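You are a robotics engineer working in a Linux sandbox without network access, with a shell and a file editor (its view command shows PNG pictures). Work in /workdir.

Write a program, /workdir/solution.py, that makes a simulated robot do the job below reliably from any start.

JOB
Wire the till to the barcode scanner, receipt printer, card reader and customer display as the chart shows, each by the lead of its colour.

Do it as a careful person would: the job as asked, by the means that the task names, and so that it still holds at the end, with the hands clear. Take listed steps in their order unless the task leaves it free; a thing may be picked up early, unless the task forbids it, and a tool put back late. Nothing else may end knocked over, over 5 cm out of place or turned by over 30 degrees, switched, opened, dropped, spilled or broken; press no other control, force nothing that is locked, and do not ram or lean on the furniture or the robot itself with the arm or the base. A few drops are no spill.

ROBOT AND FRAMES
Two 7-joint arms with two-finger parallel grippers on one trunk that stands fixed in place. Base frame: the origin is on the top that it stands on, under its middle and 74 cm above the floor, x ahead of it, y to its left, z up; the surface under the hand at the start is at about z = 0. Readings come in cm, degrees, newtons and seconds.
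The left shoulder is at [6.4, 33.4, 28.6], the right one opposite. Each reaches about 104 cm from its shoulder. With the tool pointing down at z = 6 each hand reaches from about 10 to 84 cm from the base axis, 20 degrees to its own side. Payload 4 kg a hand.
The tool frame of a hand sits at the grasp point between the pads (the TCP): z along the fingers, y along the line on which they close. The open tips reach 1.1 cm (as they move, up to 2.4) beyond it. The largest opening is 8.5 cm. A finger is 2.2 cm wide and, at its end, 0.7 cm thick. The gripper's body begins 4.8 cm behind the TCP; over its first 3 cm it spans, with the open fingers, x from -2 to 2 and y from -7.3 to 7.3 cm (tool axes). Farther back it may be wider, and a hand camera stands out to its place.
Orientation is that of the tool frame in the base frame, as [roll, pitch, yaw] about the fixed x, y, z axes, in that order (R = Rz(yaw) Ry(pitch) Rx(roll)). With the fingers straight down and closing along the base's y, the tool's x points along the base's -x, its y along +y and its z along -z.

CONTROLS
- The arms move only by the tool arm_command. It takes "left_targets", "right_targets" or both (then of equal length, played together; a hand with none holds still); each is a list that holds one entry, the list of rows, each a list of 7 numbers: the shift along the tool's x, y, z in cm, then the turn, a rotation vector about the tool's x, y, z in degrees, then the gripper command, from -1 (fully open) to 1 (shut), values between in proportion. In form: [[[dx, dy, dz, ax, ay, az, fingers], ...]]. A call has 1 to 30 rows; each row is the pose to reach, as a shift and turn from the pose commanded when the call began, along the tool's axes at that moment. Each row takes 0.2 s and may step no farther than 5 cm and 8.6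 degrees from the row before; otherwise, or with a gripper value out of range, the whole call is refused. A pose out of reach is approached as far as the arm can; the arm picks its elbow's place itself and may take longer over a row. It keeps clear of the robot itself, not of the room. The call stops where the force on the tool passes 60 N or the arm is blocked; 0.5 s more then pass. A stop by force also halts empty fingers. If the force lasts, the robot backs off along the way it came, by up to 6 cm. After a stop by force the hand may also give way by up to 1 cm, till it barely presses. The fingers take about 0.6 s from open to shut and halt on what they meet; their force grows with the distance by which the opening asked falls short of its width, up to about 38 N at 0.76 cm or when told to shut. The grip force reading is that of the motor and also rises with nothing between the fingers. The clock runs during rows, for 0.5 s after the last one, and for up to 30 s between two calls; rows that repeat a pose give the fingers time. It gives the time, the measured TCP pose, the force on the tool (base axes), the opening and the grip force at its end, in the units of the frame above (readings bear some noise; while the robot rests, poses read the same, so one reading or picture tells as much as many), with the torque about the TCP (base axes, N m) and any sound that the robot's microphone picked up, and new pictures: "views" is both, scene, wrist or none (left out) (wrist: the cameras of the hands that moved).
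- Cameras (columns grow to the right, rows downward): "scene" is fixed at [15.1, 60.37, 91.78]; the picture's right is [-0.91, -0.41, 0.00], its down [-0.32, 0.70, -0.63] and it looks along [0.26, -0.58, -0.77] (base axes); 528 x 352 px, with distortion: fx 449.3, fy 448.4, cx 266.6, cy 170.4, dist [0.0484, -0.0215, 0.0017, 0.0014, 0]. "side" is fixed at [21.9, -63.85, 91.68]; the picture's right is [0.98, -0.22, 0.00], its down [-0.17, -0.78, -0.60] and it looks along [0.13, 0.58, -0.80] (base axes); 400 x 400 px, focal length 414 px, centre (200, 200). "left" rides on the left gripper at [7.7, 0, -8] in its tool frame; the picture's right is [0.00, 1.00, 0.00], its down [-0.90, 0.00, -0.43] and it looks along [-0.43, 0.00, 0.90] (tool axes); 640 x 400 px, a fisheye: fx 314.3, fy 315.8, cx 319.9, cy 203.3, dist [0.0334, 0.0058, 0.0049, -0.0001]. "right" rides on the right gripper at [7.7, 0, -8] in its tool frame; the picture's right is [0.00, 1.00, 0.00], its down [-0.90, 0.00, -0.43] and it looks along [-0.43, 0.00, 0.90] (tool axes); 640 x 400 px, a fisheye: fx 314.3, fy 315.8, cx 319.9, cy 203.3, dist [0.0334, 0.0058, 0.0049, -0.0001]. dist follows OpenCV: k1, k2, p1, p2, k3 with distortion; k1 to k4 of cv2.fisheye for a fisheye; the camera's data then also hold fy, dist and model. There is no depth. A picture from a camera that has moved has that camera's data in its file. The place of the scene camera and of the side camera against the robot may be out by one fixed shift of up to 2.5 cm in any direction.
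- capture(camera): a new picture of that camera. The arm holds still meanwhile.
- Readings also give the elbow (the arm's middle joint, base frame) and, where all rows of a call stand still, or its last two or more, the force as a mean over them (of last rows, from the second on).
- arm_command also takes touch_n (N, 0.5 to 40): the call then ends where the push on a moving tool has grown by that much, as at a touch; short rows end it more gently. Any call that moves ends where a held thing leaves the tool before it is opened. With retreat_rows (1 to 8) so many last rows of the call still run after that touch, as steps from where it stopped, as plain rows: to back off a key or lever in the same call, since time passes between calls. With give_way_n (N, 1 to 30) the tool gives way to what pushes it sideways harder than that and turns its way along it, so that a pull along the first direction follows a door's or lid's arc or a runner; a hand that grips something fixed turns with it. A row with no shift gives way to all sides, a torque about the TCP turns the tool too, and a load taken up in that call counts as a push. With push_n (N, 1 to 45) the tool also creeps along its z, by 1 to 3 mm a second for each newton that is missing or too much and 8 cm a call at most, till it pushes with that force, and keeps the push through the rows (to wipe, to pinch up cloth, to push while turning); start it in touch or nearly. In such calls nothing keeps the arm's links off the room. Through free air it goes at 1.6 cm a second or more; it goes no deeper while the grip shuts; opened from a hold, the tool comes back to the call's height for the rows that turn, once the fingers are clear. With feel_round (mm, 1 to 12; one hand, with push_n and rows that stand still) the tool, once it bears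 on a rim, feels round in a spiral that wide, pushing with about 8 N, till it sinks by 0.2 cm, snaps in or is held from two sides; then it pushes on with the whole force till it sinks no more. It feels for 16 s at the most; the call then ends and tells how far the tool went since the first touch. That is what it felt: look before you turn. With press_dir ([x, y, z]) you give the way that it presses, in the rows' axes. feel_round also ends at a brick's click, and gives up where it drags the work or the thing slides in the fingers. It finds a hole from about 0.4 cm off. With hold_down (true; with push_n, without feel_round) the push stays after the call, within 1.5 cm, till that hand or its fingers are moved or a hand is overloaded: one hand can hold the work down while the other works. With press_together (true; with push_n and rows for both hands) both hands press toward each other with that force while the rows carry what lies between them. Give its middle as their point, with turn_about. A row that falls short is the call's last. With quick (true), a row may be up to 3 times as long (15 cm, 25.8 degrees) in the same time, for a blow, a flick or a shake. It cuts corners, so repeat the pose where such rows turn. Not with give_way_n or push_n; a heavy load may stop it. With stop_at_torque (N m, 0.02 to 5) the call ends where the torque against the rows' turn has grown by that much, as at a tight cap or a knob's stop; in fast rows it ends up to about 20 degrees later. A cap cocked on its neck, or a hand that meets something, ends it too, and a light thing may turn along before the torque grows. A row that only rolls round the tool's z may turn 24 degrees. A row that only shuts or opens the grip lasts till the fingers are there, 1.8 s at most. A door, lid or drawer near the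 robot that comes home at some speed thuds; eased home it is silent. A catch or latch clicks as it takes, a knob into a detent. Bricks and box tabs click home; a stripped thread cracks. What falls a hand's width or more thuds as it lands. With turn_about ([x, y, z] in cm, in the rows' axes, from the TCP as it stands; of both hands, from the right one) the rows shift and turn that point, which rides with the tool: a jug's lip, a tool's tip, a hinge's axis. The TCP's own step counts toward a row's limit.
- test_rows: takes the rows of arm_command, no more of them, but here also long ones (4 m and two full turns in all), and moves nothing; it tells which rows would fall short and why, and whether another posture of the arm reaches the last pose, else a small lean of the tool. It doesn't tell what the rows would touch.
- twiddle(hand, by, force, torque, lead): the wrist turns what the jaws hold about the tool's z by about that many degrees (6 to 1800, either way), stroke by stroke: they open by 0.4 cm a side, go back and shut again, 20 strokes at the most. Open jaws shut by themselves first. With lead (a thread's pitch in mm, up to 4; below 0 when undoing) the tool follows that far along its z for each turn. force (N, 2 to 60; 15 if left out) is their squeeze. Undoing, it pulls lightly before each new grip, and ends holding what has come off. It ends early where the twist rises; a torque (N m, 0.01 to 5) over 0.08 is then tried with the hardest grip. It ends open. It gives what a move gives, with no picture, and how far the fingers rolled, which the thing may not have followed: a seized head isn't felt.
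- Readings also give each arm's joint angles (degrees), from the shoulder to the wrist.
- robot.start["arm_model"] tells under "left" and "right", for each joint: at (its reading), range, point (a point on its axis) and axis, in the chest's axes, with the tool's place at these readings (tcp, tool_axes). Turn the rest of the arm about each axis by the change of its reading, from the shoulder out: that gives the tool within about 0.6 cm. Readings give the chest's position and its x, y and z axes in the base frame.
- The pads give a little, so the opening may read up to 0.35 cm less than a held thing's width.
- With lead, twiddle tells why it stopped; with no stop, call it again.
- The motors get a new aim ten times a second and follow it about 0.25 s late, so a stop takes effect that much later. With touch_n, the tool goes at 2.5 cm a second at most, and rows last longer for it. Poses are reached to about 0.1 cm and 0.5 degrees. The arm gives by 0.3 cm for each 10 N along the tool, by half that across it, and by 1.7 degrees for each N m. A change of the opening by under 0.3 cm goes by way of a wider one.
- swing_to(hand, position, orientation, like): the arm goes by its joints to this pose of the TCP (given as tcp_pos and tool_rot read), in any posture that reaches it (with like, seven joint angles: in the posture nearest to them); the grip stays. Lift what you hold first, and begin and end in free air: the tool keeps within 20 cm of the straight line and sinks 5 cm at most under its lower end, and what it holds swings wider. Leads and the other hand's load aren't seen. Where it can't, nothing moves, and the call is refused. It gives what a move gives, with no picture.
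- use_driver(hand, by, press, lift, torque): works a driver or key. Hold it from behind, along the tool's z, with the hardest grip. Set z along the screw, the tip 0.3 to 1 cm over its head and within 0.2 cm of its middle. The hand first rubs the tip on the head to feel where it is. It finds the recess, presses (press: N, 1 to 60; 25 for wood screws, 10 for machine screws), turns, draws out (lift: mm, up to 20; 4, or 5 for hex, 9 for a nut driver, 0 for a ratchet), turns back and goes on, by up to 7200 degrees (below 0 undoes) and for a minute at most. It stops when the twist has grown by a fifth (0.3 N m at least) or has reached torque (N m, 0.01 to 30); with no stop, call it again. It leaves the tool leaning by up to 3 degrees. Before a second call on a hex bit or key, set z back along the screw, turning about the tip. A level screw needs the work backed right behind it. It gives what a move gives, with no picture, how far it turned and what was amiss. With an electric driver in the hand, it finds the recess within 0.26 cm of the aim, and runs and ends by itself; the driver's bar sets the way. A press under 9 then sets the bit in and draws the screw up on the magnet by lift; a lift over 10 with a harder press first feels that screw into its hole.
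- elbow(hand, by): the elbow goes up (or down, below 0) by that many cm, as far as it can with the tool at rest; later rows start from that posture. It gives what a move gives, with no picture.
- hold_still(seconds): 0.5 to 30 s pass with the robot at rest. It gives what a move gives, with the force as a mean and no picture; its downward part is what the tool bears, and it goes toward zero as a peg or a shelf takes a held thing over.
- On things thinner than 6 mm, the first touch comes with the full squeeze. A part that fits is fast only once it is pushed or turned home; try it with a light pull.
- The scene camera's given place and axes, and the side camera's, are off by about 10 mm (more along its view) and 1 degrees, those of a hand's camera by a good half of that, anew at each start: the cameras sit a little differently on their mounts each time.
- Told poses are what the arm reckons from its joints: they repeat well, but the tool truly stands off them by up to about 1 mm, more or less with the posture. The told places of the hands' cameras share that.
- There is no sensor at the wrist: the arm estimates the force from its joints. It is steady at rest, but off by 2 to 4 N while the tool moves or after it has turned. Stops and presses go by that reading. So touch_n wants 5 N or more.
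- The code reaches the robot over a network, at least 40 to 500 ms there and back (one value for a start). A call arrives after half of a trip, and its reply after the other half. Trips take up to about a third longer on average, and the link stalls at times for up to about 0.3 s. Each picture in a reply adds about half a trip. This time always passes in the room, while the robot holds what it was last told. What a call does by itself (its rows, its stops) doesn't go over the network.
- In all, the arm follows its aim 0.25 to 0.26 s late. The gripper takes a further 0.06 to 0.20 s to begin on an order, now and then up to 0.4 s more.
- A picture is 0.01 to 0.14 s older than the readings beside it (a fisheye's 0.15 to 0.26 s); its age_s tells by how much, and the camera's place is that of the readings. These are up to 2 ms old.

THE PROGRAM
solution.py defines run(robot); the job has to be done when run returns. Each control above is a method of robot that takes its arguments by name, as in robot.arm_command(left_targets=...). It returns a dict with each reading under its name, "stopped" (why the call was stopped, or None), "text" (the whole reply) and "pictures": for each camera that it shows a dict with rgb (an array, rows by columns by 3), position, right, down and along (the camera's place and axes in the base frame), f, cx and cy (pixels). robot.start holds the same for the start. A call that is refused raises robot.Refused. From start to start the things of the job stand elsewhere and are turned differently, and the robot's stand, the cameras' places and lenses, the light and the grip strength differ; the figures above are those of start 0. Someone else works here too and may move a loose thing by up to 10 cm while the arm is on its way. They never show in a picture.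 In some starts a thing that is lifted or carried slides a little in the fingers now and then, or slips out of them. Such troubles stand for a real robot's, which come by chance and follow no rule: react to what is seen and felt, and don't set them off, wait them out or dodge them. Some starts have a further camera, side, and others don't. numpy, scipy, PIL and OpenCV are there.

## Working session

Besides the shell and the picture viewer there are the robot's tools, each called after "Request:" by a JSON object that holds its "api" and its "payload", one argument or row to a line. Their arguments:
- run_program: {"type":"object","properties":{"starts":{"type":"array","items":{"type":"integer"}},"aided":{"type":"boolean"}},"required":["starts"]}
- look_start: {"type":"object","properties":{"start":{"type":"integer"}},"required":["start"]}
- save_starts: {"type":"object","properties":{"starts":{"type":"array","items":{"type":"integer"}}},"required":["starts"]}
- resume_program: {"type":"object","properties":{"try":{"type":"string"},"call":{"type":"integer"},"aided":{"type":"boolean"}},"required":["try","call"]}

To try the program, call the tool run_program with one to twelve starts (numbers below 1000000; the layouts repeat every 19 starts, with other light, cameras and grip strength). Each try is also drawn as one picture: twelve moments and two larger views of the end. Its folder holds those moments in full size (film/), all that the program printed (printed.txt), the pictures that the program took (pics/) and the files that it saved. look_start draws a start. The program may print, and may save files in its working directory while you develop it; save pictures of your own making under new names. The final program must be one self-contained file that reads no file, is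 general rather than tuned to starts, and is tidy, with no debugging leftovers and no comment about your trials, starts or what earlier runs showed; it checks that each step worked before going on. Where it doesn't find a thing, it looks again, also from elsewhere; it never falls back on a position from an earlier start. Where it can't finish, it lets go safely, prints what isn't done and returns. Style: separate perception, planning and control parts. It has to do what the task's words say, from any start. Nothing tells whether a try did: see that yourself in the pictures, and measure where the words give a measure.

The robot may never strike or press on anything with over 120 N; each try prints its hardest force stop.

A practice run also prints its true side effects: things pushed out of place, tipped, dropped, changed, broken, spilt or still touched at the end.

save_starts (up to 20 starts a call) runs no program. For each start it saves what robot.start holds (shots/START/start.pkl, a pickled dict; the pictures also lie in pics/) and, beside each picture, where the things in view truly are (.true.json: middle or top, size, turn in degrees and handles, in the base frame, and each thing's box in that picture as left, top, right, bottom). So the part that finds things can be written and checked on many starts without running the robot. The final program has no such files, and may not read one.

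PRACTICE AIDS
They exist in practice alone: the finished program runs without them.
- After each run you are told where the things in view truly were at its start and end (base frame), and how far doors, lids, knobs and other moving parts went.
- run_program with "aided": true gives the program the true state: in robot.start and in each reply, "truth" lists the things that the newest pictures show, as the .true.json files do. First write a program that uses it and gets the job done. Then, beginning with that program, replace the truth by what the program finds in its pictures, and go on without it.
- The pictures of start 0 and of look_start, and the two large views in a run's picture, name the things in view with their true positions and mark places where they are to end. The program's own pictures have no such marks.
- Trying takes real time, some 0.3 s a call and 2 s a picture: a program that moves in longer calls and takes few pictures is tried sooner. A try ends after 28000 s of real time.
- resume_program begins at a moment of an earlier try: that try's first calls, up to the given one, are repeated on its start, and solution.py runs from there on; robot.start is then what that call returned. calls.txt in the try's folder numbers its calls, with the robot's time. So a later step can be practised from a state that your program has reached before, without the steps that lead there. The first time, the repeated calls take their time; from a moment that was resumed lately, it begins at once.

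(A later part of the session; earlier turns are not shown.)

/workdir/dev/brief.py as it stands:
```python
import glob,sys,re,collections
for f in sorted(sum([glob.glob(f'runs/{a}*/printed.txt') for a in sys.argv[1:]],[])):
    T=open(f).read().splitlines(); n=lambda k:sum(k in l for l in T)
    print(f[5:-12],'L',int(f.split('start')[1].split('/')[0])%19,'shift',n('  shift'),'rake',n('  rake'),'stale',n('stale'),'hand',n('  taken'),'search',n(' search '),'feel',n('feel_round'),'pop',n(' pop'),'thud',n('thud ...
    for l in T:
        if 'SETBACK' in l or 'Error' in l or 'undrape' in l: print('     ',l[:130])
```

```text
#245   grip [-0.4 -0.   0. ] 3.3 0.05 width 1.67
#249   sight True [41.75 11.9   2.81] -45.4 [41.77 11.85  2.81] -45.4
#252   slip [-0.02  0.95] 1.73
#252   line up [ 0.25 -0.04 -0.    0.    0.   -0.  ]
      #255 arm_command snap None
#255   push {'push_n': 20.0} [ 0.09  0.06 -0.1   0.1   1.6  -0.2 ] [-14.6, 12.7, 3.2] snap
#259   check ('red', 'till') [ 0.2  -0.1   0.08]
#259 ('red', 'device') [29.1 26.7  0.6] 60 0.94 None
#262   shift 0.01 [28.9 25.9  2.8] [30.9 22.4  2.8] right 0.95
#274   grip [-0.7  0.   0. ] 3.3 0.24 width 1.73
#281 ('red', 'device') [31.2 23.   0.6] 60 0.72 ('left', 10.0)
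#295   grip [-0.3 -0.  -0. ] 3.3 0.05 width 1.73
#300   sight True [67.4  38.31  2.76] -44.8 [67.42 38.32  2.77] -44.7
#303   slip [-0.02 -0.26] 1.73
#303   line up [ 0.1   0.04 -0.    0.    0.    0.  ]
      #306 arm_command snap None
#306   push {'push_n': 20.0} [1.36 0.18 0.02 0.2  0.6  0.19] [-3.6, 4.6, 1.5] snap
#310   check ('red', 'device') [ 0.03 -0.09 -0.66]
#314   check ('green', 'device') [-0.15  0.14 -0.17]
#314   check ('blue', 'device') [-0.14  0.28  0.65]
#317   check ('yellow', 'till') [-0.19  0.3   0.13]
#317   check ('green', 'till') [ 0.04  0.13 -0.89]
#317   check ('blue', 'till') [-0.18  0.25  0.31]
#322   check ('red', 'till') [-0.2   0.18  0.06]
#331   check ('yellow', 'device') [-0.03 -0.01 -0.25]
#331   check ('red', 'device') [ 0.02  0.06 -0.08]
#331 All four leads are plugged in at both ends.
wall 2120 cpu 131 sim 894.2 calls 332 pics 66

start 125: the program ran to its end; ended at 1047 s after 362 calls; force stops 0; side effects: none; picture: runs/023_start125/film.png
truly, at the start (base frame, cm): red lead middle [26.0, -18.5, 0.3]; red plug middle [28.7, -1.9, 0.6], turned -1.0 degrees; red plug middle [23.9, -1.8, 0.6], turned -1.0 degrees; yellow lead middle [36.6, -5.1, 0.3]; yellow plug middle [37.9, 12.0, 0.6], turned 16.0 degrees; yellow plug middle [33.3, 10.7, 0.6], turned 16.0 degrees; blue lead middle [29.6, 43.3, 0.5]; blue plug middle [27.3, 26.4, 0.7], turned 169.0 degrees; blue plug middle [22.1, 28.0, 0.7], turned 163.0 degrees; green lead middle [29.9, 40.3, 0.3]; green plug middle [38.7, 26.0, 0.6], turned -162.0 degrees; green plug middle [34.3, 24.1, 0.6], turned -159.0 degrees; receipt printer middle [49.5, 32.5, 4.7], turned -90.0 degrees; barcode scanner middle [47.0, 47.4, 6.6], turned -85.0 degrees; card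 reader middle [46.1, -11.2, 4.0], turned -88.0 degrees; till middle [49.5, 10.0, 9.7], turned -90.0 degrees
truly, at the end (base frame, cm): red lead middle [28.3, 24.7, 0.9]; red plug middle [41.6, 7.1, 2.8], turned -90.0 degrees; red plug middle [40.4, 46.8, 2.8], turned -85.0 degrees; yellow lead middle [29.4, 19.3, 1.4]; yellow plug middle [41.6, 32.5, 2.8], turned -90.0 degrees; yellow plug middle [41.6, 18.7, 2.8], turned -90.0 degrees; blue lead middle [25.2, 1.8, 1.3]; blue plug middle [41.8, 12.9, 2.8], turned -90.0 degrees; blue plug middle [40.0, -11.6, 2.8], turned -88.0 degrees; green lead middle [30.4, -4.3, 1.5]; green plug middle [41.5, -24.9, 2.7], turned -95.0 degrees; green plug middle [41.6, 1.3, 2.8], turned -91.0 degrees; receipt printer middle [49.5, 32.5, 4.7], turned -90.0 degrees; barcode scanner middle [48.3, 47.5, 6.6], turned -85.0 degrees; till middle [49.6, 10.0, 9.7], turned -90.0 degrees; wiring chart middle [70.8, 46.8, 13.3], turned -91.0 degrees
.0 width 1.72
#231   sight True [42.94  7.04  2.84] -0.1 [42.97  7.04  2.83] -0.1
#234   slip [-0.02  1.76] 1.72
#234   line up [ 0.11  0.02 -0.    0.    0.    0.  ]
      #237 arm_command snap None
#237   push {'push_n': 20.0} [-0.02  0.   -0.07  0.6   1.1  -0.31] [-20.6, 0.8, 5.7] snap
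#241   check ('red', 'till') [ 0.07 -0.06  0.19]
#241 ('red', 'device') [23.6 -1.7  0.6] 73 0.93 ('left', 7.5)
#245   shift 0.08 [22.7 -4.4  2.4] [27.1 -0.3  2.4] left 0.94
#250   grip [-2.9  0.   0. ] 2.4 0.0 width 0.64
#257 ('red', 'device') [28.   2.5  0.6] 73 0.72 ('left', 7.0)
#266   grip [-0.3 -0.  -0. ] 3.3 0.0 width 1.72
#273   sight True [40.5  46.8   2.79] 5.6 [40.5  46.79  2.8 ] 5.6
#276   slip [-0.04  1.18] 1.68
#276   line up [ 0.03  0.02 -0.    0.    0.    0.  ]
      #279 arm_command snap None
#279   push {'push_n': 20.0} [ 1.21  0.05 -0.05 -0.3   0.6  -0.08] [-8.0, -1.1, 1.6] snap
#283   check ('red', 'device') [ 0.06 -0.05 -0.33]
#283 ('blue', 'till') [26.1 25.6  0.7] -99 0.96 ('right', 3.8)
#295   grip [-0.4  0.  -0. ] 2.7 0.14 width 1.6
#299   sight True [42.96 12.88  2.81] -0.1 [43.   12.87  2.81] -0.1
#302   slip [0.03 0.16] 1.6
#302   line up [ 0.02  0.03 -0.    0.    0.    0.  ]
      #305 arm_command snap None
#305   push {'push_n': 20.0} [-0.06  0.05  0.01 -0.51  1.6   0.4 ] [-19.0, -5.5, 4.4] snap
#309   check ('blue', 'till') [-0.18 -0.07 -0.29]
#309 ('blue', 'device') [23.7 27.   0.7] -101 0.95 ('right', 4.8)
#313   shift 0.14 [23.4 25.5  2.8] [27.4 24.8  2.8] right 0.96
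#319   grip [ 1.8  0.  -0. ] 2.35 0.24 width 1.6
#326 ('blue', 'device') [27.7 26.6  0.7] -100 0.72 ('right', 3.3)
#335   grip [-0.4  0.   0. ] 3.2 0.0 width 1.6
#340   sight True [ 39.57 -11.55   2.8 ] 2.2 [ 39.59 -11.52   2.8 ] 2.1
#343   slip [ 0.03 -0.24] 1.6
#343   line up [-0.04  0.03 -0.    0.    0.   -0.  ]
      #346 arm_command snap None
#346   push {'push_n': 20.0} [ 1.56 -0.09 -0.02 -0.2   0.2  -0.01] [-4.6, 0.4, 1.9] snap
#350   check ('blue', 'device') [-0.22 -0.06  0.76]
#352   check ('blue', 'device') [ 0.07  0.05 -0.02]
#352   check ('green', 'device') [-0.04  0.06  0.96]
#354   check ('yellow', 'till') [-0.    0.06  0.21]
#354   check ('blue', 'till') [0.07 0.07 0.31]
#354   check ('green', 'till') [ 0.04  0.04 -0.42]
#356   check ('red', 'till') [-0.03  0.06  0.04]
#362   check ('yellow', 'device') [0.02 0.   0.91]
#362   check ('red', 'device') [-0.01 -0.02 -0.71]
#362 All four leads are plugged in at both ends.
wall 2269 cpu 140 sim 1046.2 calls 363 pics 71

start 127: the program ran to its end; ended at 799 s after 371 calls; force stops 0; side effects: none; picture: runs/023_start127/film.png
truly, at the start (base frame, cm): red lead middle [28.2, -11.0, 0.3]; red plug middle [24.1, 5.3, 0.6], turned 22.0 degrees; red plug middle [19.7, 3.5, 0.6], turned 22.0 degrees; yellow lead middle [42.3, -8.7, 4.0]; yellow plug middle [37.7, 5.3, 0.6], turned 32.0 degrees; yellow plug middle [33.7, 2.8, 0.6], turned 32.0 degrees; blue lead middle [23.2, 36.1, 0.3]; blue plug middle [25.7, 19.2, 0.7], turned -180.0 degrees; blue plug middle [20.9, 19.2, 0.7], turned -180.0 degrees; green lead middle [37.3, 35.1, 0.3]; green plug middle [37.5, 17.9, 0.6], turned 152.0 degrees; green plug middle [33.2, 20.2, 0.6], turned 152.0 degrees; barcode scanner middle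 [46.4, 46.7, 6.6], turned -89.0 degrees; receipt printer middle [49.5, 32.5, 4.7], turned -90.0 degrees; wiring chart middle [69.7, 42.6, 13.3], turned -93.0 degrees; card reader middle [49.5, -11.0, 4.0], turned -90.0 degrees
truly, at the end (base frame, cm): red lead middle [28.7, 26.3, 1.1]; red plug middle [41.6, 7.1, 2.8], turned -90.0 degrees; red plug middle [41.6, 46.8, 2.8], turned -90.0 degrees; yellow lead middle [27.5, 27.0, 0.9]; yellow plug middle [41.6, 18.7, 2.8], turned 90.0 degrees; yellow plug middle [41.6, 32.5, 2.8], turned -90.0 degrees; blue lead middle [26.0, 1.4, 1.0]; blue plug middle [41.8, 12.9, 2.8], turned -90.0 degrees; blue plug middle [41.8, -11.0, 2.8], turned -90.0 degrees; green lead middle [27.4, -11.2, 1.0]; green plug middle [40.0, -24.5, 2.8], turned -85.0 degrees; green plug middle [41.7, 1.3, 2.8], turned -90.0 degrees; receipt printer middle [49.5, 32.5, 4.7], turned -90.0 degrees; barcode scanner middle [49.6, 46.8, 6.6], turned -90.0 degrees; till middle [49.6, 10.0, 9.7], turned -90.0 degrees; wiring chart middle [69.7, 42.6, 13.3], turned -93.0 degrees
') [25.6 19.5  0.7] -90 0.96 ('right', 5.9)
#251   grip [-0.3  0.  -0. ] 3.2 0.0 width 1.6
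#255   sight True [42.75 12.98  2.79] -0.0 [42.81 12.95  2.79] -0.0
#258   slip [-0.17 -0.88] 1.6
#258   line up [ 0.33 -0.07 -0.    0.    0.   -0.  ]
      #261 arm_command snap None
#261   push {'push_n': 20.0} [-0.32  0.02  0.09 -0.3   1.1   0.51] [-19.5, -4.0, 6.3] snap
#265   check ('blue', 'till') [-0.31 -0.04 -1.08]
#265 ('blue', 'device') [20.8 19.2  0.7] -72 0.95 ('right', 4.1)
#273   grip [-1.3  0.  -0. ] 2.35 0.12 width 1.6
#277   sight True [ 42.7  -10.79   2.79] -0.4 [ 42.78 -10.88   2.8 ] -0.6
#280   slip [-0.13 -0.4 ] 1.6
#280   line up [ 0.31 -0.17 -0.    0.    0.   -0.  ]
      #283 arm_command snap None
#283   push {'push_n': 20.0} [-0.21  0.01 -0.03 -0.1   1.    0.42] [-20.1, 1.5, 4.3] snap
#287   check ('blue', 'device') [-0.23 -0.06  0.04]
#287 ('red', 'till') [22.2  4.5  0.5] 121 0.93 ('left', 5.3)
#299   grip [-0.3  0.  -0. ] 3.3 0.0 width 1.67
#303   sight True [42.68  7.25  2.8 ] -0.0 [42.74  7.23  2.8 ] -0.0
#306   slip [0.03 3.83] 1.67
#306   line up [ 0.13 -0.08 -0.    0.    0.    0.  ]
      #309 arm_command snap None
#309   push {'push_n': 20.0} [ 0.1  -0.03 -0.02  0.41  1.7  -0.4 ] [-20.2, 3.5, 3.5] snap
#313   check ('red', 'till') [ 0.14 -0.01  0.27]
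#313 ('red', 'device') [15.8  0.9  0.6] 128 0.94 ('left', 13.0)
#317   shift 0.38 [18.2 -4.9  2.4] [ 20.9 -10.3   2.4] left 0.93
#322   grip [-6.4  0.1  0. ] 1.6 0.29 width 0.31
#328 ('red', 'device') [18.1 -4.5  0.6] 116 0.72 ('left', 9.1)
#337   grip [-1.3 -0.   0. ] 2.45 0.67 width 1.67
#345   sight True [39.81 46.72  2.84] 1.0 [39.76 46.69  2.83] 1.1
#348   slip [-0.14  5.1 ] 1.73
#348   line up [-0.12 -0.06 -0.    0.    0.    0.  ]
#351   push {'push_n': 20.0} [ 2.01  0.1  -0.04  0.2   0.3   0.33] [-6.1, 0.6, 1.6] 
      #352 arm_command snap None
#352   push {'push_n': 20.0} [ 3.35  0.13 -0.08  0.3   1.4   0.33] [-20.0, 1.4, 5.2] snap
#356   check ('red', 'device') [ 0.23  0.05 -1.32]
#360   check ('green', 'device') [ 0.03  0.07 -0.78]
#360   check ('blue', 'device') [-0.2   0.14 -0.15]
#363   check ('yellow', 'till') [-0.45  0.04 -1.01]
#363   check ('blue', 'till') [-0.14  0.1  -1.14]
#363   check ('green', 'till') [-0.03  0.06 -0.2 ]
#365   check ('red', 'till') [-0.2  -0.11 -0.2 ]
#371   check ('red', 'device') [ 0.01 -0.04 -0.89]
#371   check ('yellow', 'device') [-0.06  0.01  0.06]
#371 All four leads are plugged in at both ends.
wall 2171 cpu 135 sim 799.2 calls 372 pics 73

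start 132: the program ran to its end; ended at 770 s after 318 calls; force stops 0; side effects: none; picture: runs/023_start132/film.png
truly, at the start (base frame, cm): red lead middle [28.9, -8.1, 0.3]; red plug middle [28.1, 8.7, 0.6], turned 11.0 degrees; red plug middle [23.4, 7.8, 0.6], turned 11.0 degrees; yellow lead middle [39.5, -8.7, 3.1]; yellow plug middle [37.1, 6.6, 0.6], turned 14.0 degrees; yellow plug middle [32.5, 5.5, 0.6], turned 14.0 degrees; blue lead middle [22.7, 34.2, 0.3]; blue plug middle [24.5, 17.3, 0.7], turned 178.0 degrees; blue plug middle [19.7, 17.5, 0.7], turned 178.0 degrees; green lead middle [36.1, 33.8, 0.3]; green plug middle [35.2, 16.7, 0.6], turned 153.0 degrees; green plug middle [30.9, 18.8, 0.6], turned 153.0 degrees; receipt printer middle [49.5, 32.5, 4.7], turned -90.0 degrees; barcode scanner middle [49.5, 46.0, 6.6], turned -90.0 degrees; card reader middle [45.9, -10.9, 4.0], turned -84.0 degrees; wiring chart middle [69.8, 45.9, 13.3], turned -86.0 degrees
truly, at the end (base frame, cm): red lead middle [27.8, 25.7, 1.0]; red plug middle [41.4, 7.5, 2.8], turned -103.0 degrees; red plug middle [41.2, 44.3, 2.8], turned -77.0 degrees; yellow lead middle [27.6, 26.4, 2.7]; yellow plug middle [41.7, 32.5, 2.8], turned -90.0 degrees; yellow plug middle [41.6, 18.8, 2.8], turned -92.0 degrees; blue lead middle [25.9, 1.3, 1.2]; blue plug middle [41.8, 12.9, 2.9], turned -90.0 degrees; blue plug middle [41.4, -11.3, 2.8], turned -84.0 degrees; green lead middle [26.2, -11.0, 0.9]; green plug middle [41.6, 1.3, 2.8], turned -90.0 degrees; green plug middle [41.4, -25.3, 2.8], turned -88.0 degrees; receipt printer middle [49.6, 32.5, 4.7], turned -90.0 degrees; barcode scanner middle [49.2, 45.4, 6.6], turned -84.0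 degrees; card reader middle [49.2, -10.5, 4.0], turned -84.0 degrees; till middle [49.6, 10.0, 9.7], turned -90.0 degrees
t True [42.9  45.92  2.79] 0.2 [42.93 45.95  2.8 ] 0.2
#195   slip [-0.15  1.99] 1.69
#195   line up [ 0.13  0.03 -0.    0.    0.   -0.  ]
      #198 arm_command snap None
#198   push {'push_n': 20.0} [-0.02  0.04 -0.18  0.    1.6  -0.21] [-19.2, 1.5, 4.2] snap
#202   check ('red', 'device') [ 0.1   0.01 -0.19]
#202 ('blue', 'till') [24.5 17.8  0.7] -92 0.79 ('right', 4.2)
#208   shift 0.2 [24.5 23.6  2.4] [21.  25.7  2.4] right 0.96
#212   grip [-5.9  0.1  0. ] 2.4 0.02 width 0.29
#218 ('blue', 'till') [26.1 22.6  0.7] -30 0.72 ('right', 1.2)
#223   aside 0.7210000000000001 True
#223   shift 0.29 [27.3 20.5  2.8] [28.8 12.7  2.8] right 0.93
#228   grip [ 2.   0.1 -0.5] 2.35 0.53 width 1.61
#235 ('blue', 'till') [27.6 14.   0.7] -49 0.72 ('right', 1.6)
#244   grip [-0.4  0.  -0. ] 3.2 0.02 width 1.61
#248   sight True [42.91 12.77  2.8 ] 0.1 [42.93 12.78  2.8 ] 0.1
#251   slip [0.34 2.38] 1.61
#251   line up [ 0.02  0.04 -0.    0.    0.    0.  ]
#254   push {'push_n': 20.0} [ 0.18  0.06 -0.17 -0.3   1.2   0.04] [-16.7, -2.3, 1.1] 
      #255 arm_command snap None
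#255   push {'push_n': 20.0} [ 0.45  0.05 -0.25 -0.3   1.4   0.25] [-19.8, -2.1, 0.8] snap
#259   check ('blue', 'till') [ 0.39 -0.01 -0.06]
#259 ('blue', 'device') [23.8 21.   0.7] -42 0.96 ('right', 3.1)
#263   shift 0.16 [25.  19.9  2.8] [27.6 12.4  2.8] right 0.96
#269   grip [1.8 0.  0. ] 3.2 0.36 width 1.61
#276 ('blue', 'device') [26.3 13.5  0.7] -41 0.72 ('right', 2.2)
#285   grip [-0.3 -0.  -0. ] 3.2 0.0 width 1.61
#289   sight True [ 39.29 -11.62   2.8 ] 6.2 [ 39.31 -11.61   2.8 ] 6.1
#292   slip [0.07 0.13] 1.61
#292   line up [-0.    0.04 -0.    0.    0.   -0.  ]
#295   push {'push_n': 20.0} [ 1.91 -0.03 -0.05 -0.    0.4   0.1 ] [-3.6, -0.4, -1.9] 
      #296 arm_command snap None
#296   push {'push_n': 20.0} [ 3.3   0.06  0.01 -0.2   1.3   0.41] [-21.0, -1.1, 4.0] snap
#300   check ('blue', 'device') [-0.11 -0.03  0.59]
#302   check ('blue', 'device') [ 0.07  0.05 -0.05]
#302   check ('green', 'device') [-0.01  0.04 -0.46]
#305   check ('green', 'till') [-0.01  0.08 -0.13]
#305   check ('yellow', 'till') [ 0.04  0.07 -2.36]
#305   check ('blue', 'till') [ 0.02  0.04 -0.41]
#307   check ('red', 'till') None
#309   check ('yellow', 'device') [ 0.08 -0.15 -0.19]
#311   check ('red', 'till') None
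#314   check ('red', 'device') None
#318   check ('red', 'device') [ 0.05  0.03 -0.73]
#318 Not done: the red lead isn't seen to be home in the till
wall 2034 cpu 135 sim 770.0 calls 319 pics 68

start 115: the program ran to its end; ended at 963 s after 411 calls; force stops 0; side effects: none; picture: runs/023_start115/film.png
truly, at the start (base frame, cm): red lead middle [23.4, -23.7, 0.4]; red plug middle [29.3, -8.0, 0.6], turned -13.0 degrees; red plug middle [24.6, -7.0, 0.6], turned -12.0 degrees; yellow lead middle [27.0, -11.1, 0.3]; yellow plug middle [38.2, 1.4, 0.6], turned -33.0 degrees; yellow plug middle [34.2, 4.1, 0.6], turned -33.0 degrees; blue lead middle [26.9, 24.2, 0.3]; blue plug middle [24.0, 7.5, 0.7], turned 164.0 degrees; blue plug middle [19.4, 8.9, 0.7], turned 164.0 degrees; green lead middle [31.0, 35.2, 0.4]; green plug middle [35.0, 18.6, 0.6], turned -175.0 degrees; green plug middle [30.0, 18.7, 0.6], turned -172.0 degrees; wiring chart middle [70.0, 34.3, 13.3], turned -93.0 degrees; receipt printer middle [49.5, 32.5, 4.7], turned -90.0 degrees; barcode scanner middle [46.7, 47.1, 6.6], turned -87.0 degrees; card reader middle [49.5, -11.0, 4.0], turned -90.0 degrees
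truly, at the end (base frame, cm): red lead middle [28.6, 26.2, 1.0]; red plug middle [41.6, 7.1, 2.9], turned -90.0 degrees; red plug middle [41.5, 46.9, 2.8], turned -87.0 degrees; yellow lead middle [34.3, 16.0, 1.5]; yellow plug middle [41.7, 32.5, 2.8], turned -89.0 degrees; yellow plug middle [41.6, 18.7, 2.8], turned -90.0 degrees; blue lead middle [26.0, 1.3, 1.0]; blue plug middle [41.9, 12.9, 2.8], turned -90.0 degrees; blue plug middle [41.8, -11.0, 2.8], turned -90.0 degrees; green lead middle [37.3, -3.8, 1.2]; green plug middle [41.6, -24.5, 2.8], turned -90.0 degrees; green plug middle [41.7, 1.3, 2.8], turned -90.0 degrees; receipt printer middle [49.6, 32.5, 4.7], turned -90.0 degrees; barcode scanner middle [49.4, 47.3, 6.6], turned -87.0 degrees; till middle [49.6, 10.0, 9.7], turned -90.0 degrees; wiring chart middle [70.0, 34.3, 13.3], turned -93.0 degrees
[-18.9, 0.6, 4.8] snap
#286   check ('blue', 'device') [-0.19 -0.01  0.39]
#286 ('red', 'till') [29.8  9.9  0.6] 88 0.91 ('left', 5.0)
#296   shift 0.2 [30.   4.2  2.4] [33.5  2.2  2.4] left 0.91
#301   grip [-5.9 -0.2  3. ] 1.6 0.12 width 0.32
#307 ('red', 'till') [28.4  5.2  0.6] 147 0.72 ('left', 3.4)
#315   aside 0.7919999999999999 True
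#315   shift 0.28 [35.1 -1.5  2.4] [ 32.  -12.1   2.4] left 0.91
#319   grip [ -9.6   1.4 -23.8] 2.4 0.0 width 0.36
#325 ('red', 'till') [32.1 -2.3  0.6] 98 0.72 ('left', 2.5)
#334   grip [-0.4  0.  -0. ] 3.3 0.0 width 1.72
#338   sight True [42.68  7.12  2.85] 0.3 [42.74  7.12  2.85] 0.3
#341   slip [0.18 0.74] 1.68
#341   line up [ 0.12  0.02 -0.    0.    0.   -0.  ]
      #344 arm_command snap None
#344   push {'push_n': 20.0} [ 0.17  0.01 -0.05  0.2   1.2  -0.22] [-19.8, 0.1, 2.8] snap
#348   check ('red', 'till') [0.18 0.01 0.27]
#348 ('red', 'device') [14.4 -4.   0.6] 126 0.93 ('left', 11.6)
#357   grip [-1.3  0.  -0. ] 2.8 0.22 width 1.72
#365   sight True [39.89 46.68  2.78] 3.1 [39.91 46.7   2.8 ] 3.2
#368   slip [-0.01  3.27] 1.68
#368   line up [ 0.11  0.01 -0.    0.    0.   -0.  ]
#371   push {'push_n': 20.0} [ 1.81 -0.03  0.    0.2   0.2   0.38] [-4.2, 3.0, -4.0] 
      #372 arm_command snap None
#372   push {'push_n': 20.0} [ 2.86  0.11 -0.01  0.4   1.3   0.38] [-19.1, 1.1, 1.0] snap
#376   check ('red', 'device') [ 0.21  0.07 -0.47]
#379   check ('green', 'device') [-0.01  0.02 -0.41]
#379   check ('blue', 'device') [ 0.04  0.09 -0.12]
#381   check ('green', 'till') [-0.    0.01  0.17]
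#381   check ('blue', 'till') [ 0.09  0.   -0.37]
#381   check ('yellow', 'till') [ 0.1  -0.08 -0.01]
#381   check ('red', 'till') [ 0.15 -0.04 -1.28]
#385   check ('yellow', 'device') [-0.04 -0.02  1.01]
#385   check ('red', 'device') [ 0.04  0.02 -0.18]
#385   press ('red', 'till') 0.15052426194034751 left
#393   pressed [-0.12 -0.01  0.01  0.1   1.   -0.32] [-13.5, 0.5, 2.7]
#397   check ('red', 'till') [-0.1   0.05  0.05]
#403   check ('green', 'device') [-0.03  0.   -0.46]
#403   check ('blue', 'device') [ 0.01  0.06 -0.15]
#405   check ('green', 'till') [-0.05  0.01  0.46]
#405   check ('blue', 'till') [ 0.03  0.02 -0.35]
#405   check ('yellow', 'till') [ 0.04 -0.06  0.01]
#405   check ('red', 'till') [ 0.06 -0.07 -0.31]
#411   check ('yellow', 'device') [-0.05 -0.05  1.47]
#411   check ('red', 'device') [ 0.02 -0.04 -0.53]
#411 All four leads are plugged in at both ends.
wall 2517 cpu 170 sim 963.2 calls 412 pics 87

start 118: the simulator could not run this start; take another

start 119: the program ran to its end; ended at 690 s after 324 calls; force stops 0; side effects: none; picture: runs/023_start119/film.png
truly, at the start (base frame, cm): red lead middle [30.0, -11.6, 0.3]; red plug middle [24.9, 4.4, 0.6], turned 26.0 degrees; red plug middle [20.5, 2.3, 0.6], turned 26.0 degrees; yellow lead middle [37.5, -12.4, 0.4]; yellow plug middle [37.1, 4.7, 0.6], turned 31.0 degrees; yellow plug middle [33.0, 2.3, 0.6], turned 31.0 degrees; blue lead middle [30.8, 44.9, 0.3]; blue plug middle [35.6, 28.6, 0.7], turned -172.0 degrees; blue plug middle [30.8, 27.9, 0.7], turned -172.0 degrees; green lead middle [34.9, 34.2, 0.3]; green plug middle [36.9, 19.5, 0.6], turned -152.0 degrees; green plug middle [32.7, 17.2, 0.6], turned -152.0 degrees; receipt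 printer middle [49.5, 32.5, 4.7], turned -90.0 degrees; card reader middle [46.6, -12.0, 4.0], turned -96.0 degrees; till middle [49.5, 10.0, 9.7], turned -90.0 degrees; barcode scanner middle [46.5, 45.2, 6.6], turned -92.0 degrees
truly, at the end (base frame, cm): red lead middle [33.0, 21.6, 2.6]; red plug middle [39.7, 45.5, 2.8], turned -91.0 degrees; red plug middle [41.6, 7.0, 2.8], turned -90.0 degrees; yellow lead middle [31.2, 19.3, 1.3]; yellow plug middle [41.6, 32.5, 2.8], turned -90.0 degrees; yellow plug middle [41.6, 18.6, 2.8], turned -90.0 degrees; blue lead middle [31.6, 5.9, 2.1]; blue plug middle [40.5, -11.4, 2.8], turned -96.0 degrees; blue plug middle [41.8, 12.8, 2.8], turned -90.0 degrees; green lead middle [32.3, -3.7, 1.7]; green plug middle [41.6, -24.3, 2.8], turned -90.0 degrees; green plug middle [41.6, 1.3, 2.8], turned -91.0 degrees; receipt printer middle [49.5, 32.5, 4.7], turned -90.0 degrees; barcode scanner middle [47.6, 45.2, 6.6], turned -92.0 degrees; till middle [49.6, 10.0, 9.7], turned -90.0 degrees; wiring chart middle [71.5, 37.4, 13.3], turned -90.0 degrees
 snap None
#204   push {'push_n': 20.0} [-0.13 -0.03 -0.01  0.6   1.   -0.07] [-20.5, 2.6, 6.0] snap
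#208   check ('red', 'till') [ 0.04 -0.01 -0.21]
#208 ('red', 'device') [28.3  4.8  0.6] 98 0.92 ('left', 9.3)
#215   aside 0.7970000000000002 True
#215   shift 0.3 [30.4 -6.1  2.4] [ 30.3 -14.1   2.4] left 0.93
#219   grip [-10.9  -0.5  -8.9] 1.6 0.12 width 0.3
#225 ('red', 'device') [28.5 -3.4  0.6] 99 0.72 ('left', 7.7)
#234   grip [-1.  0.  0.] 3.3 1.01 width 0.27
#234   roll 0.7992247647543078
#234   SETBACK the fingers don't hold the red plug by its sides
#236 ('red', 'device') [30.1 -3.   0.6] 107 0.93 ('left', 7.3)
#238   stale [(array([28.9,  0.3,  0.6]), 112, 0.78)]
#238 ('red', 'device') [28.9  0.3  0.6] 112 0.78 ('left', 8.3)
#242   shift 0.02 [29.3 -0.6  2.8] [34.1 -4.3  2.8] left 0.77
#248   grip [-1.  0.  0.] 3.3 0.24 width 1.71
#255 ('red', 'device') [33.7 -3.4  0.6] 113 0.72 ('left', 7.4)
#258   stale [(array([35.1, -2.2,  0.6]), 83, 0.94)]
#258 ('red', 'device') [35.1 -2.2  0.6] 83 0.94 ('left', 6.6)
#266   grip [-0.3 -0.  -0. ] 3.3 0.0 width 1.71
#273   sight True [39.84 45.48  2.77] -2.0 [39.81 45.45  2.78] -1.9
#276   slip [-0.1  -1.62] 1.71
#276   line up [ 0.02 -0.02 -0.    0.    0.    0.  ]
      #279 arm_command snap None
#279   push {'push_n': 20.0} [ 0.91  0.01  0.03 -0.    0.6   0.05] [-8.2, -2.1, 3.5] snap
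#283   check ('red', 'device') [-0.11 -0.02  0.75]
#286   check ('green', 'device') [ 0.06  0.04 -0.57]
#286   check ('blue', 'device') [ 0.06  0.08 -0.99]
#289   check ('yellow', 'till') [-0.28  0.08  0.32]
#289   check ('green', 'till') [-0.01  0.04 -1.12]
#289   check ('blue', 'till') [0.03 0.05 0.33]
#291   check ('red', 'till') [-0.26  0.01 -0.27]
#296   check ('yellow', 'device') [ 0.   -0.08  4.73]
#296   check ('red', 'device') [0.01 0.01 0.25]
#296   press ('yellow', 'device') 0.003900128939164915 left
#303   pressed [ 0.08  0.03  0.04  0.4   0.7  -0.5 ] [-16.4, -1.0, 7.8]
#307   check ('yellow', 'device') [0.02 0.01 0.19]
#310   check ('green', 'device') [ 0.04  0.03 -0.44]
#310   check ('blue', 'device') [ 0.05  0.07 -0.98]
#316   check ('yellow', 'till') [-0.27  0.1   0.53]
#316   check ('green', 'till') [ 0.01  0.05 -1.04]
#316   check ('blue', 'till') [0.06 0.06 0.43]
#318   check ('red', 'till') [-0.28  0.02 -0.04]
#324   check ('yellow', 'device') [ 0.   -0.01 -0.11]
#324   check ('red', 'device') [ 0.02 -0.04  0.08]
#324 All four leads are plugged in at both ends.
wall 2104 cpu 136 sim 690.3 calls 325 pics 70

start 124: the program ran to its end; ended at 743 s after 321 calls; force stops 0; side effects: none; picture: runs/023_start124/film.png
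truly, at the start (base frame, cm): red lead middle [28.7, -6.5, 0.3]; red plug middle [32.7, 10.1, 0.6], turned 20.0 degrees; red plug middle [28.2, 8.4, 0.6], turned 20.0 degrees; yellow lead middle [36.3, -20.1, 0.3]; yellow plug middle [36.2, -2.9, 0.6], turned 23.0 degrees; yellow plug middle [31.7, -4.8, 0.6], turned 23.0 degrees; blue lead middle [22.6, 35.3, 0.3]; blue plug middle [25.1, 18.4, 0.7], turned -180.0 degrees; blue plug middle [20.3, 18.4, 0.7], turned -180.0 degrees; green lead middle [32.8, 36.0, 0.3]; green plug middle [35.3, 19.4, 0.6], turned -180.0 degrees; green plug middle [30.4, 19.3, 0.6], turned -180.0 degrees; barcode scanner middle [46.2, 46.2, 6.6], turned -92.0 degrees; receipt printer middle [46.9, 32.4, 4.7], turned -82.0 degrees; wiring chart middle [69.8, 38.2, 13.3], turned -87.0 degrees; card reader middle [49.5, -11.0, 4.0], turned -90.0 degrees
truly, at the end (base frame, cm): red lead middle [32.4, 23.3, 1.8]; red plug middle [40.1, 46.3, 2.8], turned -91.0 degrees; red plug middle [41.6, 7.2, 2.7], turned -92.0 degrees; yellow lead middle [26.1, 20.5, 0.9]; yellow plug middle [39.2, 31.4, 2.8], turned -82.0 degrees; yellow plug middle [41.6, 18.7, 2.8], turned -90.0 degrees; blue lead middle [27.2, 5.3, 1.1]; blue plug middle [41.8, 12.9, 2.8], turned -90.0 degrees; blue plug middle [41.8, -11.0, 2.8], turned -90.0 degrees; green lead middle [32.3, -2.3, 1.4]; green plug middle [41.6, 1.3, 2.8], turned -91.0 degrees; green plug middle [41.0, -24.3, 2.8], turned -90.0 degrees; receipt printer middle [47.1, 32.4, 4.7], turned -83.0 degrees; barcode scanner middle [48.1, 46.2, 6.6], turned -91.0 degrees; till middle [49.6, 10.0, 9.7], turned -90.0 degrees; wiring chart middle [69.8, 38.2, 13.3], turned -87.0 degrees
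ne up [ 0.04  0.01 -0.    0.    0.   -0.  ]
      #213 arm_command snap None
#213   push {'push_n': 20.0} [ 1.65 -0.04 -0.   -0.2   0.1   0.38] [-5.3, 1.0, 1.9] snap
#217   check ('red', 'device') [-0.19  0.04  0.39]
#217 ('blue', 'till') [23.5 18.4  0.7] -94 0.75 ('right', 3.9)
#225   shift 0.33 [24.1 26.2  2.4] [20.7 28.2  2.4] right 0.95
#230   grip [-7.9 -0.3  9. ] 2.4 0.07 width 0.32
#236 ('blue', 'till') [20.2 18.7  0.7] -90 0.96 ('right', 2.8)
#240   stale [(array([19.9, 21.2,  0.7]), -90, 0.96), (array([25.2, 21.8,  0.7]), -58, 0.96)]
#240 ('blue', 'till') [25.2 21.8  0.7] -58 0.96 ('right', 2.1)
#248   grip [-0.1  0.  -0. ] 2.35 0.58 width 1.6
#252   sight True [42.93 12.97  2.8 ] 0.1 [42.93 12.92  2.79] 0.1
#255   slip [ 0.09 -1.78] 1.6
#255   line up [-0.04 -0.05 -0.    0.    0.    0.  ]
      #258 arm_command snap None
#258   push {'push_n': 20.0} [-0.14  0.02  0.03 -0.6   1.5   0.07] [-19.9, -3.7, 4.9] snap
#262   check ('blue', 'till') [-0.2   0.04 -0.43]
#262 ('blue', 'device') [20.  19.3  0.7] -55 0.96 ('right', 3.5)
#270   grip [-0.3  0.   0. ] 3.2 0.0 width 1.6
#274   sight True [ 42.96 -11.1    2.79] 0.1 [ 42.91 -11.07   2.8 ] 0.2
#277   slip [0.04 0.03] 1.6
#277   line up [-0.1   0.08 -0.    0.    0.   -0.  ]
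      #280 arm_command snap None
#280   push {'push_n': 20.0} [ 0.08 -0.02 -0.01 -0.5   1.3   0.08] [-20.1, -0.3, 5.1] snap
#284   check ('blue', 'device') [-0.1  0.   0.4]
#286   check ('blue', 'device') [0.08 0.04 0.39]
#286   check ('green', 'device') [ 0.02  0.07 -2.26]
#289   check ('yellow', 'till') [0.19 0.02 2.14]
#289   check ('blue', 'till') [0.05 0.05 0.11]
#289   check ('green', 'till') [ 0.01  0.07 -0.42]
#291   check ('red', 'till') [ 0.11  0.16 -2.2 ]
#297   check ('red', 'device') [0.05 0.   0.88]
#297   check ('yellow', 'device') [-0.01  0.01 -0.31]
#297   press ('yellow', 'till') 0.18849127402009458 left
#304   pressed [-0.14 -0.02  0.    0.4   1.    0.06] [-14.9, 1.9, 6.0]
#308   check ('yellow', 'till') [-0.26  0.06 -0.51]
#312   check ('blue', 'device') [0.06 0.03 0.38]
#312   check ('green', 'device') [ 0.02  0.06 -1.96]
#316   check ('yellow', 'till') [0.05 0.04 1.37]
#316   check ('blue', 'till') [-0.16  0.04 -0.37]
#316   check ('green', 'till') [-0.16  0.02 -0.44]
#318   check ('red', 'till') [-0.07  0.14 -2.57]
#321   check ('red', 'device') [0.06 0.02 0.69]
#321   check ('yellow', 'device') [-0.01  0.02 -0.34]
#321 All four leads are plugged in at both ends.
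wall 2044 cpu 135 sim 743.1 calls 322 pics 69

start 117: the simulator could not run this start; take another
```

```bash
cd /workdir; ls runs | grep ^023; python dev/brief.py 023; for s in 120 118 117; do ls runs/023_start$s 2>/dev/null | head; tail -3 runs/023_start$s/calls.txt | cut -c1-200; ls runs/023_start$s/pics | tail -2; done
```

```text
023_start115
023_start117
023_start118
023_start119
023_start120
023_start121
023_start124
023_start125
023_start127
023_start128
023_start132
023_start135
023_start115 L 1 shift 5 rake 0 stale 3 hand 0 search 0 feel 0 pop 0 thud 0 | #411 All four leads are plugged in at both ends. | wall 2517 cpu 170 sim 963.2 calls 412 pics 87
      #142   SETBACK the green plug has slipped in the fingers
      #211   SETBACK the green plug has slipped in the fingers
023_start117 L 3 shift 0 rake 1 stale 2 hand 0 search 2 feel 0 pop 0 thud 0 | #197 search {'yellow'} [33. 32. 24.] | #197 ('yellow', 'device') [42.1  6.2  0.5] 98 0.77 ('left', 6.8)
      #48   undrape {'green': array([46.18202919, 32.88223968,  6.3       ])}
      #183   SETBACK there is no way to get at the yellow plug
023_start118 L 4 shift 4 rake 1 stale 0 hand 0 search 0 feel 0 pop 0 thud 0 | #227 ('red', 'device') [ 30.7 -30.    0.6] 62 0.72 ('left', 3.9) | #236   grip [-0.3  0.   0. ] 3.3 0.0 width 1.68
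023_start119 L 5 shift 2 rake 0 stale 2 hand 0 search 0 feel 0 pop 0 thud 0 | #324 All four leads are plugged in at both ends. | wall 2104 cpu 136 sim 690.3 calls 325 pics 70
      #234   SETBACK the fingers don't hold the red plug by its sides
023_start120 L 6 shift 1 rake 0 stale 0 hand 0 search 0 feel 0 pop 0 thud 0 |       #216 arm_command snap None | #216   push {'push_n': 20.0} [-0.22  0.1   0.01 -0.4   1.    0.23] [-15.5, 9.6, 2.0] snap
023_start121 L 7 shift 5 rake 0 stale 3 hand 0 search 0 feel 0 pop 0 thud 0 | #354 All four leads are plugged in at both ends. | wall 2183 cpu 127 sim 822.9 calls 355 pics 67
023_start124 L 10 shift 3 rake 0 stale 2 hand 0 search 0 feel 0 pop 0 thud 0 | #321 All four leads are plugged in at both ends. | wall 2044 cpu 135 sim 743.1 calls 322 pics 69
023_start125 L 11 shift 5 rake 1 stale 2 hand 0 search 0 feel 0 pop 0 thud 0 | #362 All four leads are plugged in at both ends. | wall 2269 cpu 140 sim 1046.2 calls 363 pics 71
      #123   SETBACK the right hand was held up on its way
023_start127 L 13 shift 3 rake 0 stale 1 hand 1 search 0 feel 0 pop 0 thud 0 | #371 All four leads are plugged in at both ends. | wall 2171 cpu 135 sim 799.2 calls 372 pics 73
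      #45   undrape {'yellow': array([48.80844008, -8.82629161,  6.3       ])}
      #53   SETBACK the yellow plug has slipped in the fingers
      #182   SETBACK there was no room to turn the yellow plug over
023_start128 L 14 shift 8 rake 0 stale 14 hand 0 search 4 feel 0 pop 1 thud 1 | #668 All four leads are plugged in at both ends. | wall 3548 cpu 246 sim 1667.6 calls 669 pics 141
      #402   SETBACK the yellow plug has slipped in the fingers
      #428   SETBACK there is no way to get at the red plug
      #446   SETBACK the red lead is caught
      #467   SETBACK there was no room to turn the yellow plug over
      #478   SETBACK the fingers don't hold the yellow plug by its sides
      #498   SETBACK the left arm was stopped: stopped (left hand): the held thing left the tool; the commanded pose is now the measured
      #555   SETBACK there was no room to turn the yellow plug over
      #577   SETBACK the yellow plug has slipped in the fingers
      #601   SETBACK the fingers don't hold the yellow plug by its sides
023_start132 L 18 shift 4 rake 0 stale 0 hand 0 search 0 feel 0 pop 0 thud 0 | #318 Not done: the red lead isn't seen to be home in the till | wall 2034 cpu 135 sim 770.0 calls 319 pics 68
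      #47   undrape {'yellow': array([ 46.8611592 , -12.41036484,   6.3       ])}
023_start135 L 2 shift 4 rake 0 stale 0 hand 0 search 0 feel 0 pop 0 thud 0 | #331 All four leads are plugged in at both ends. | wall 2120 cpu 131 sim 894.2 calls 332 pics 66
pics
printed.txt
solution.py
260_left.json
260_left.png
pics
printed.txt
solution.py
284_left.json
284_left.png
pics
printed.txt
solution.py
246_left.json
246_left.pngtail: cannot open 'runs/023_start120/calls.txt' for reading: No such file or directory
tail: cannot open 'runs/023_start118/calls.txt' for reading: No such file or directory
tail: cannot open 'runs/023_start117/calls.txt' for reading: No such file or directory
```

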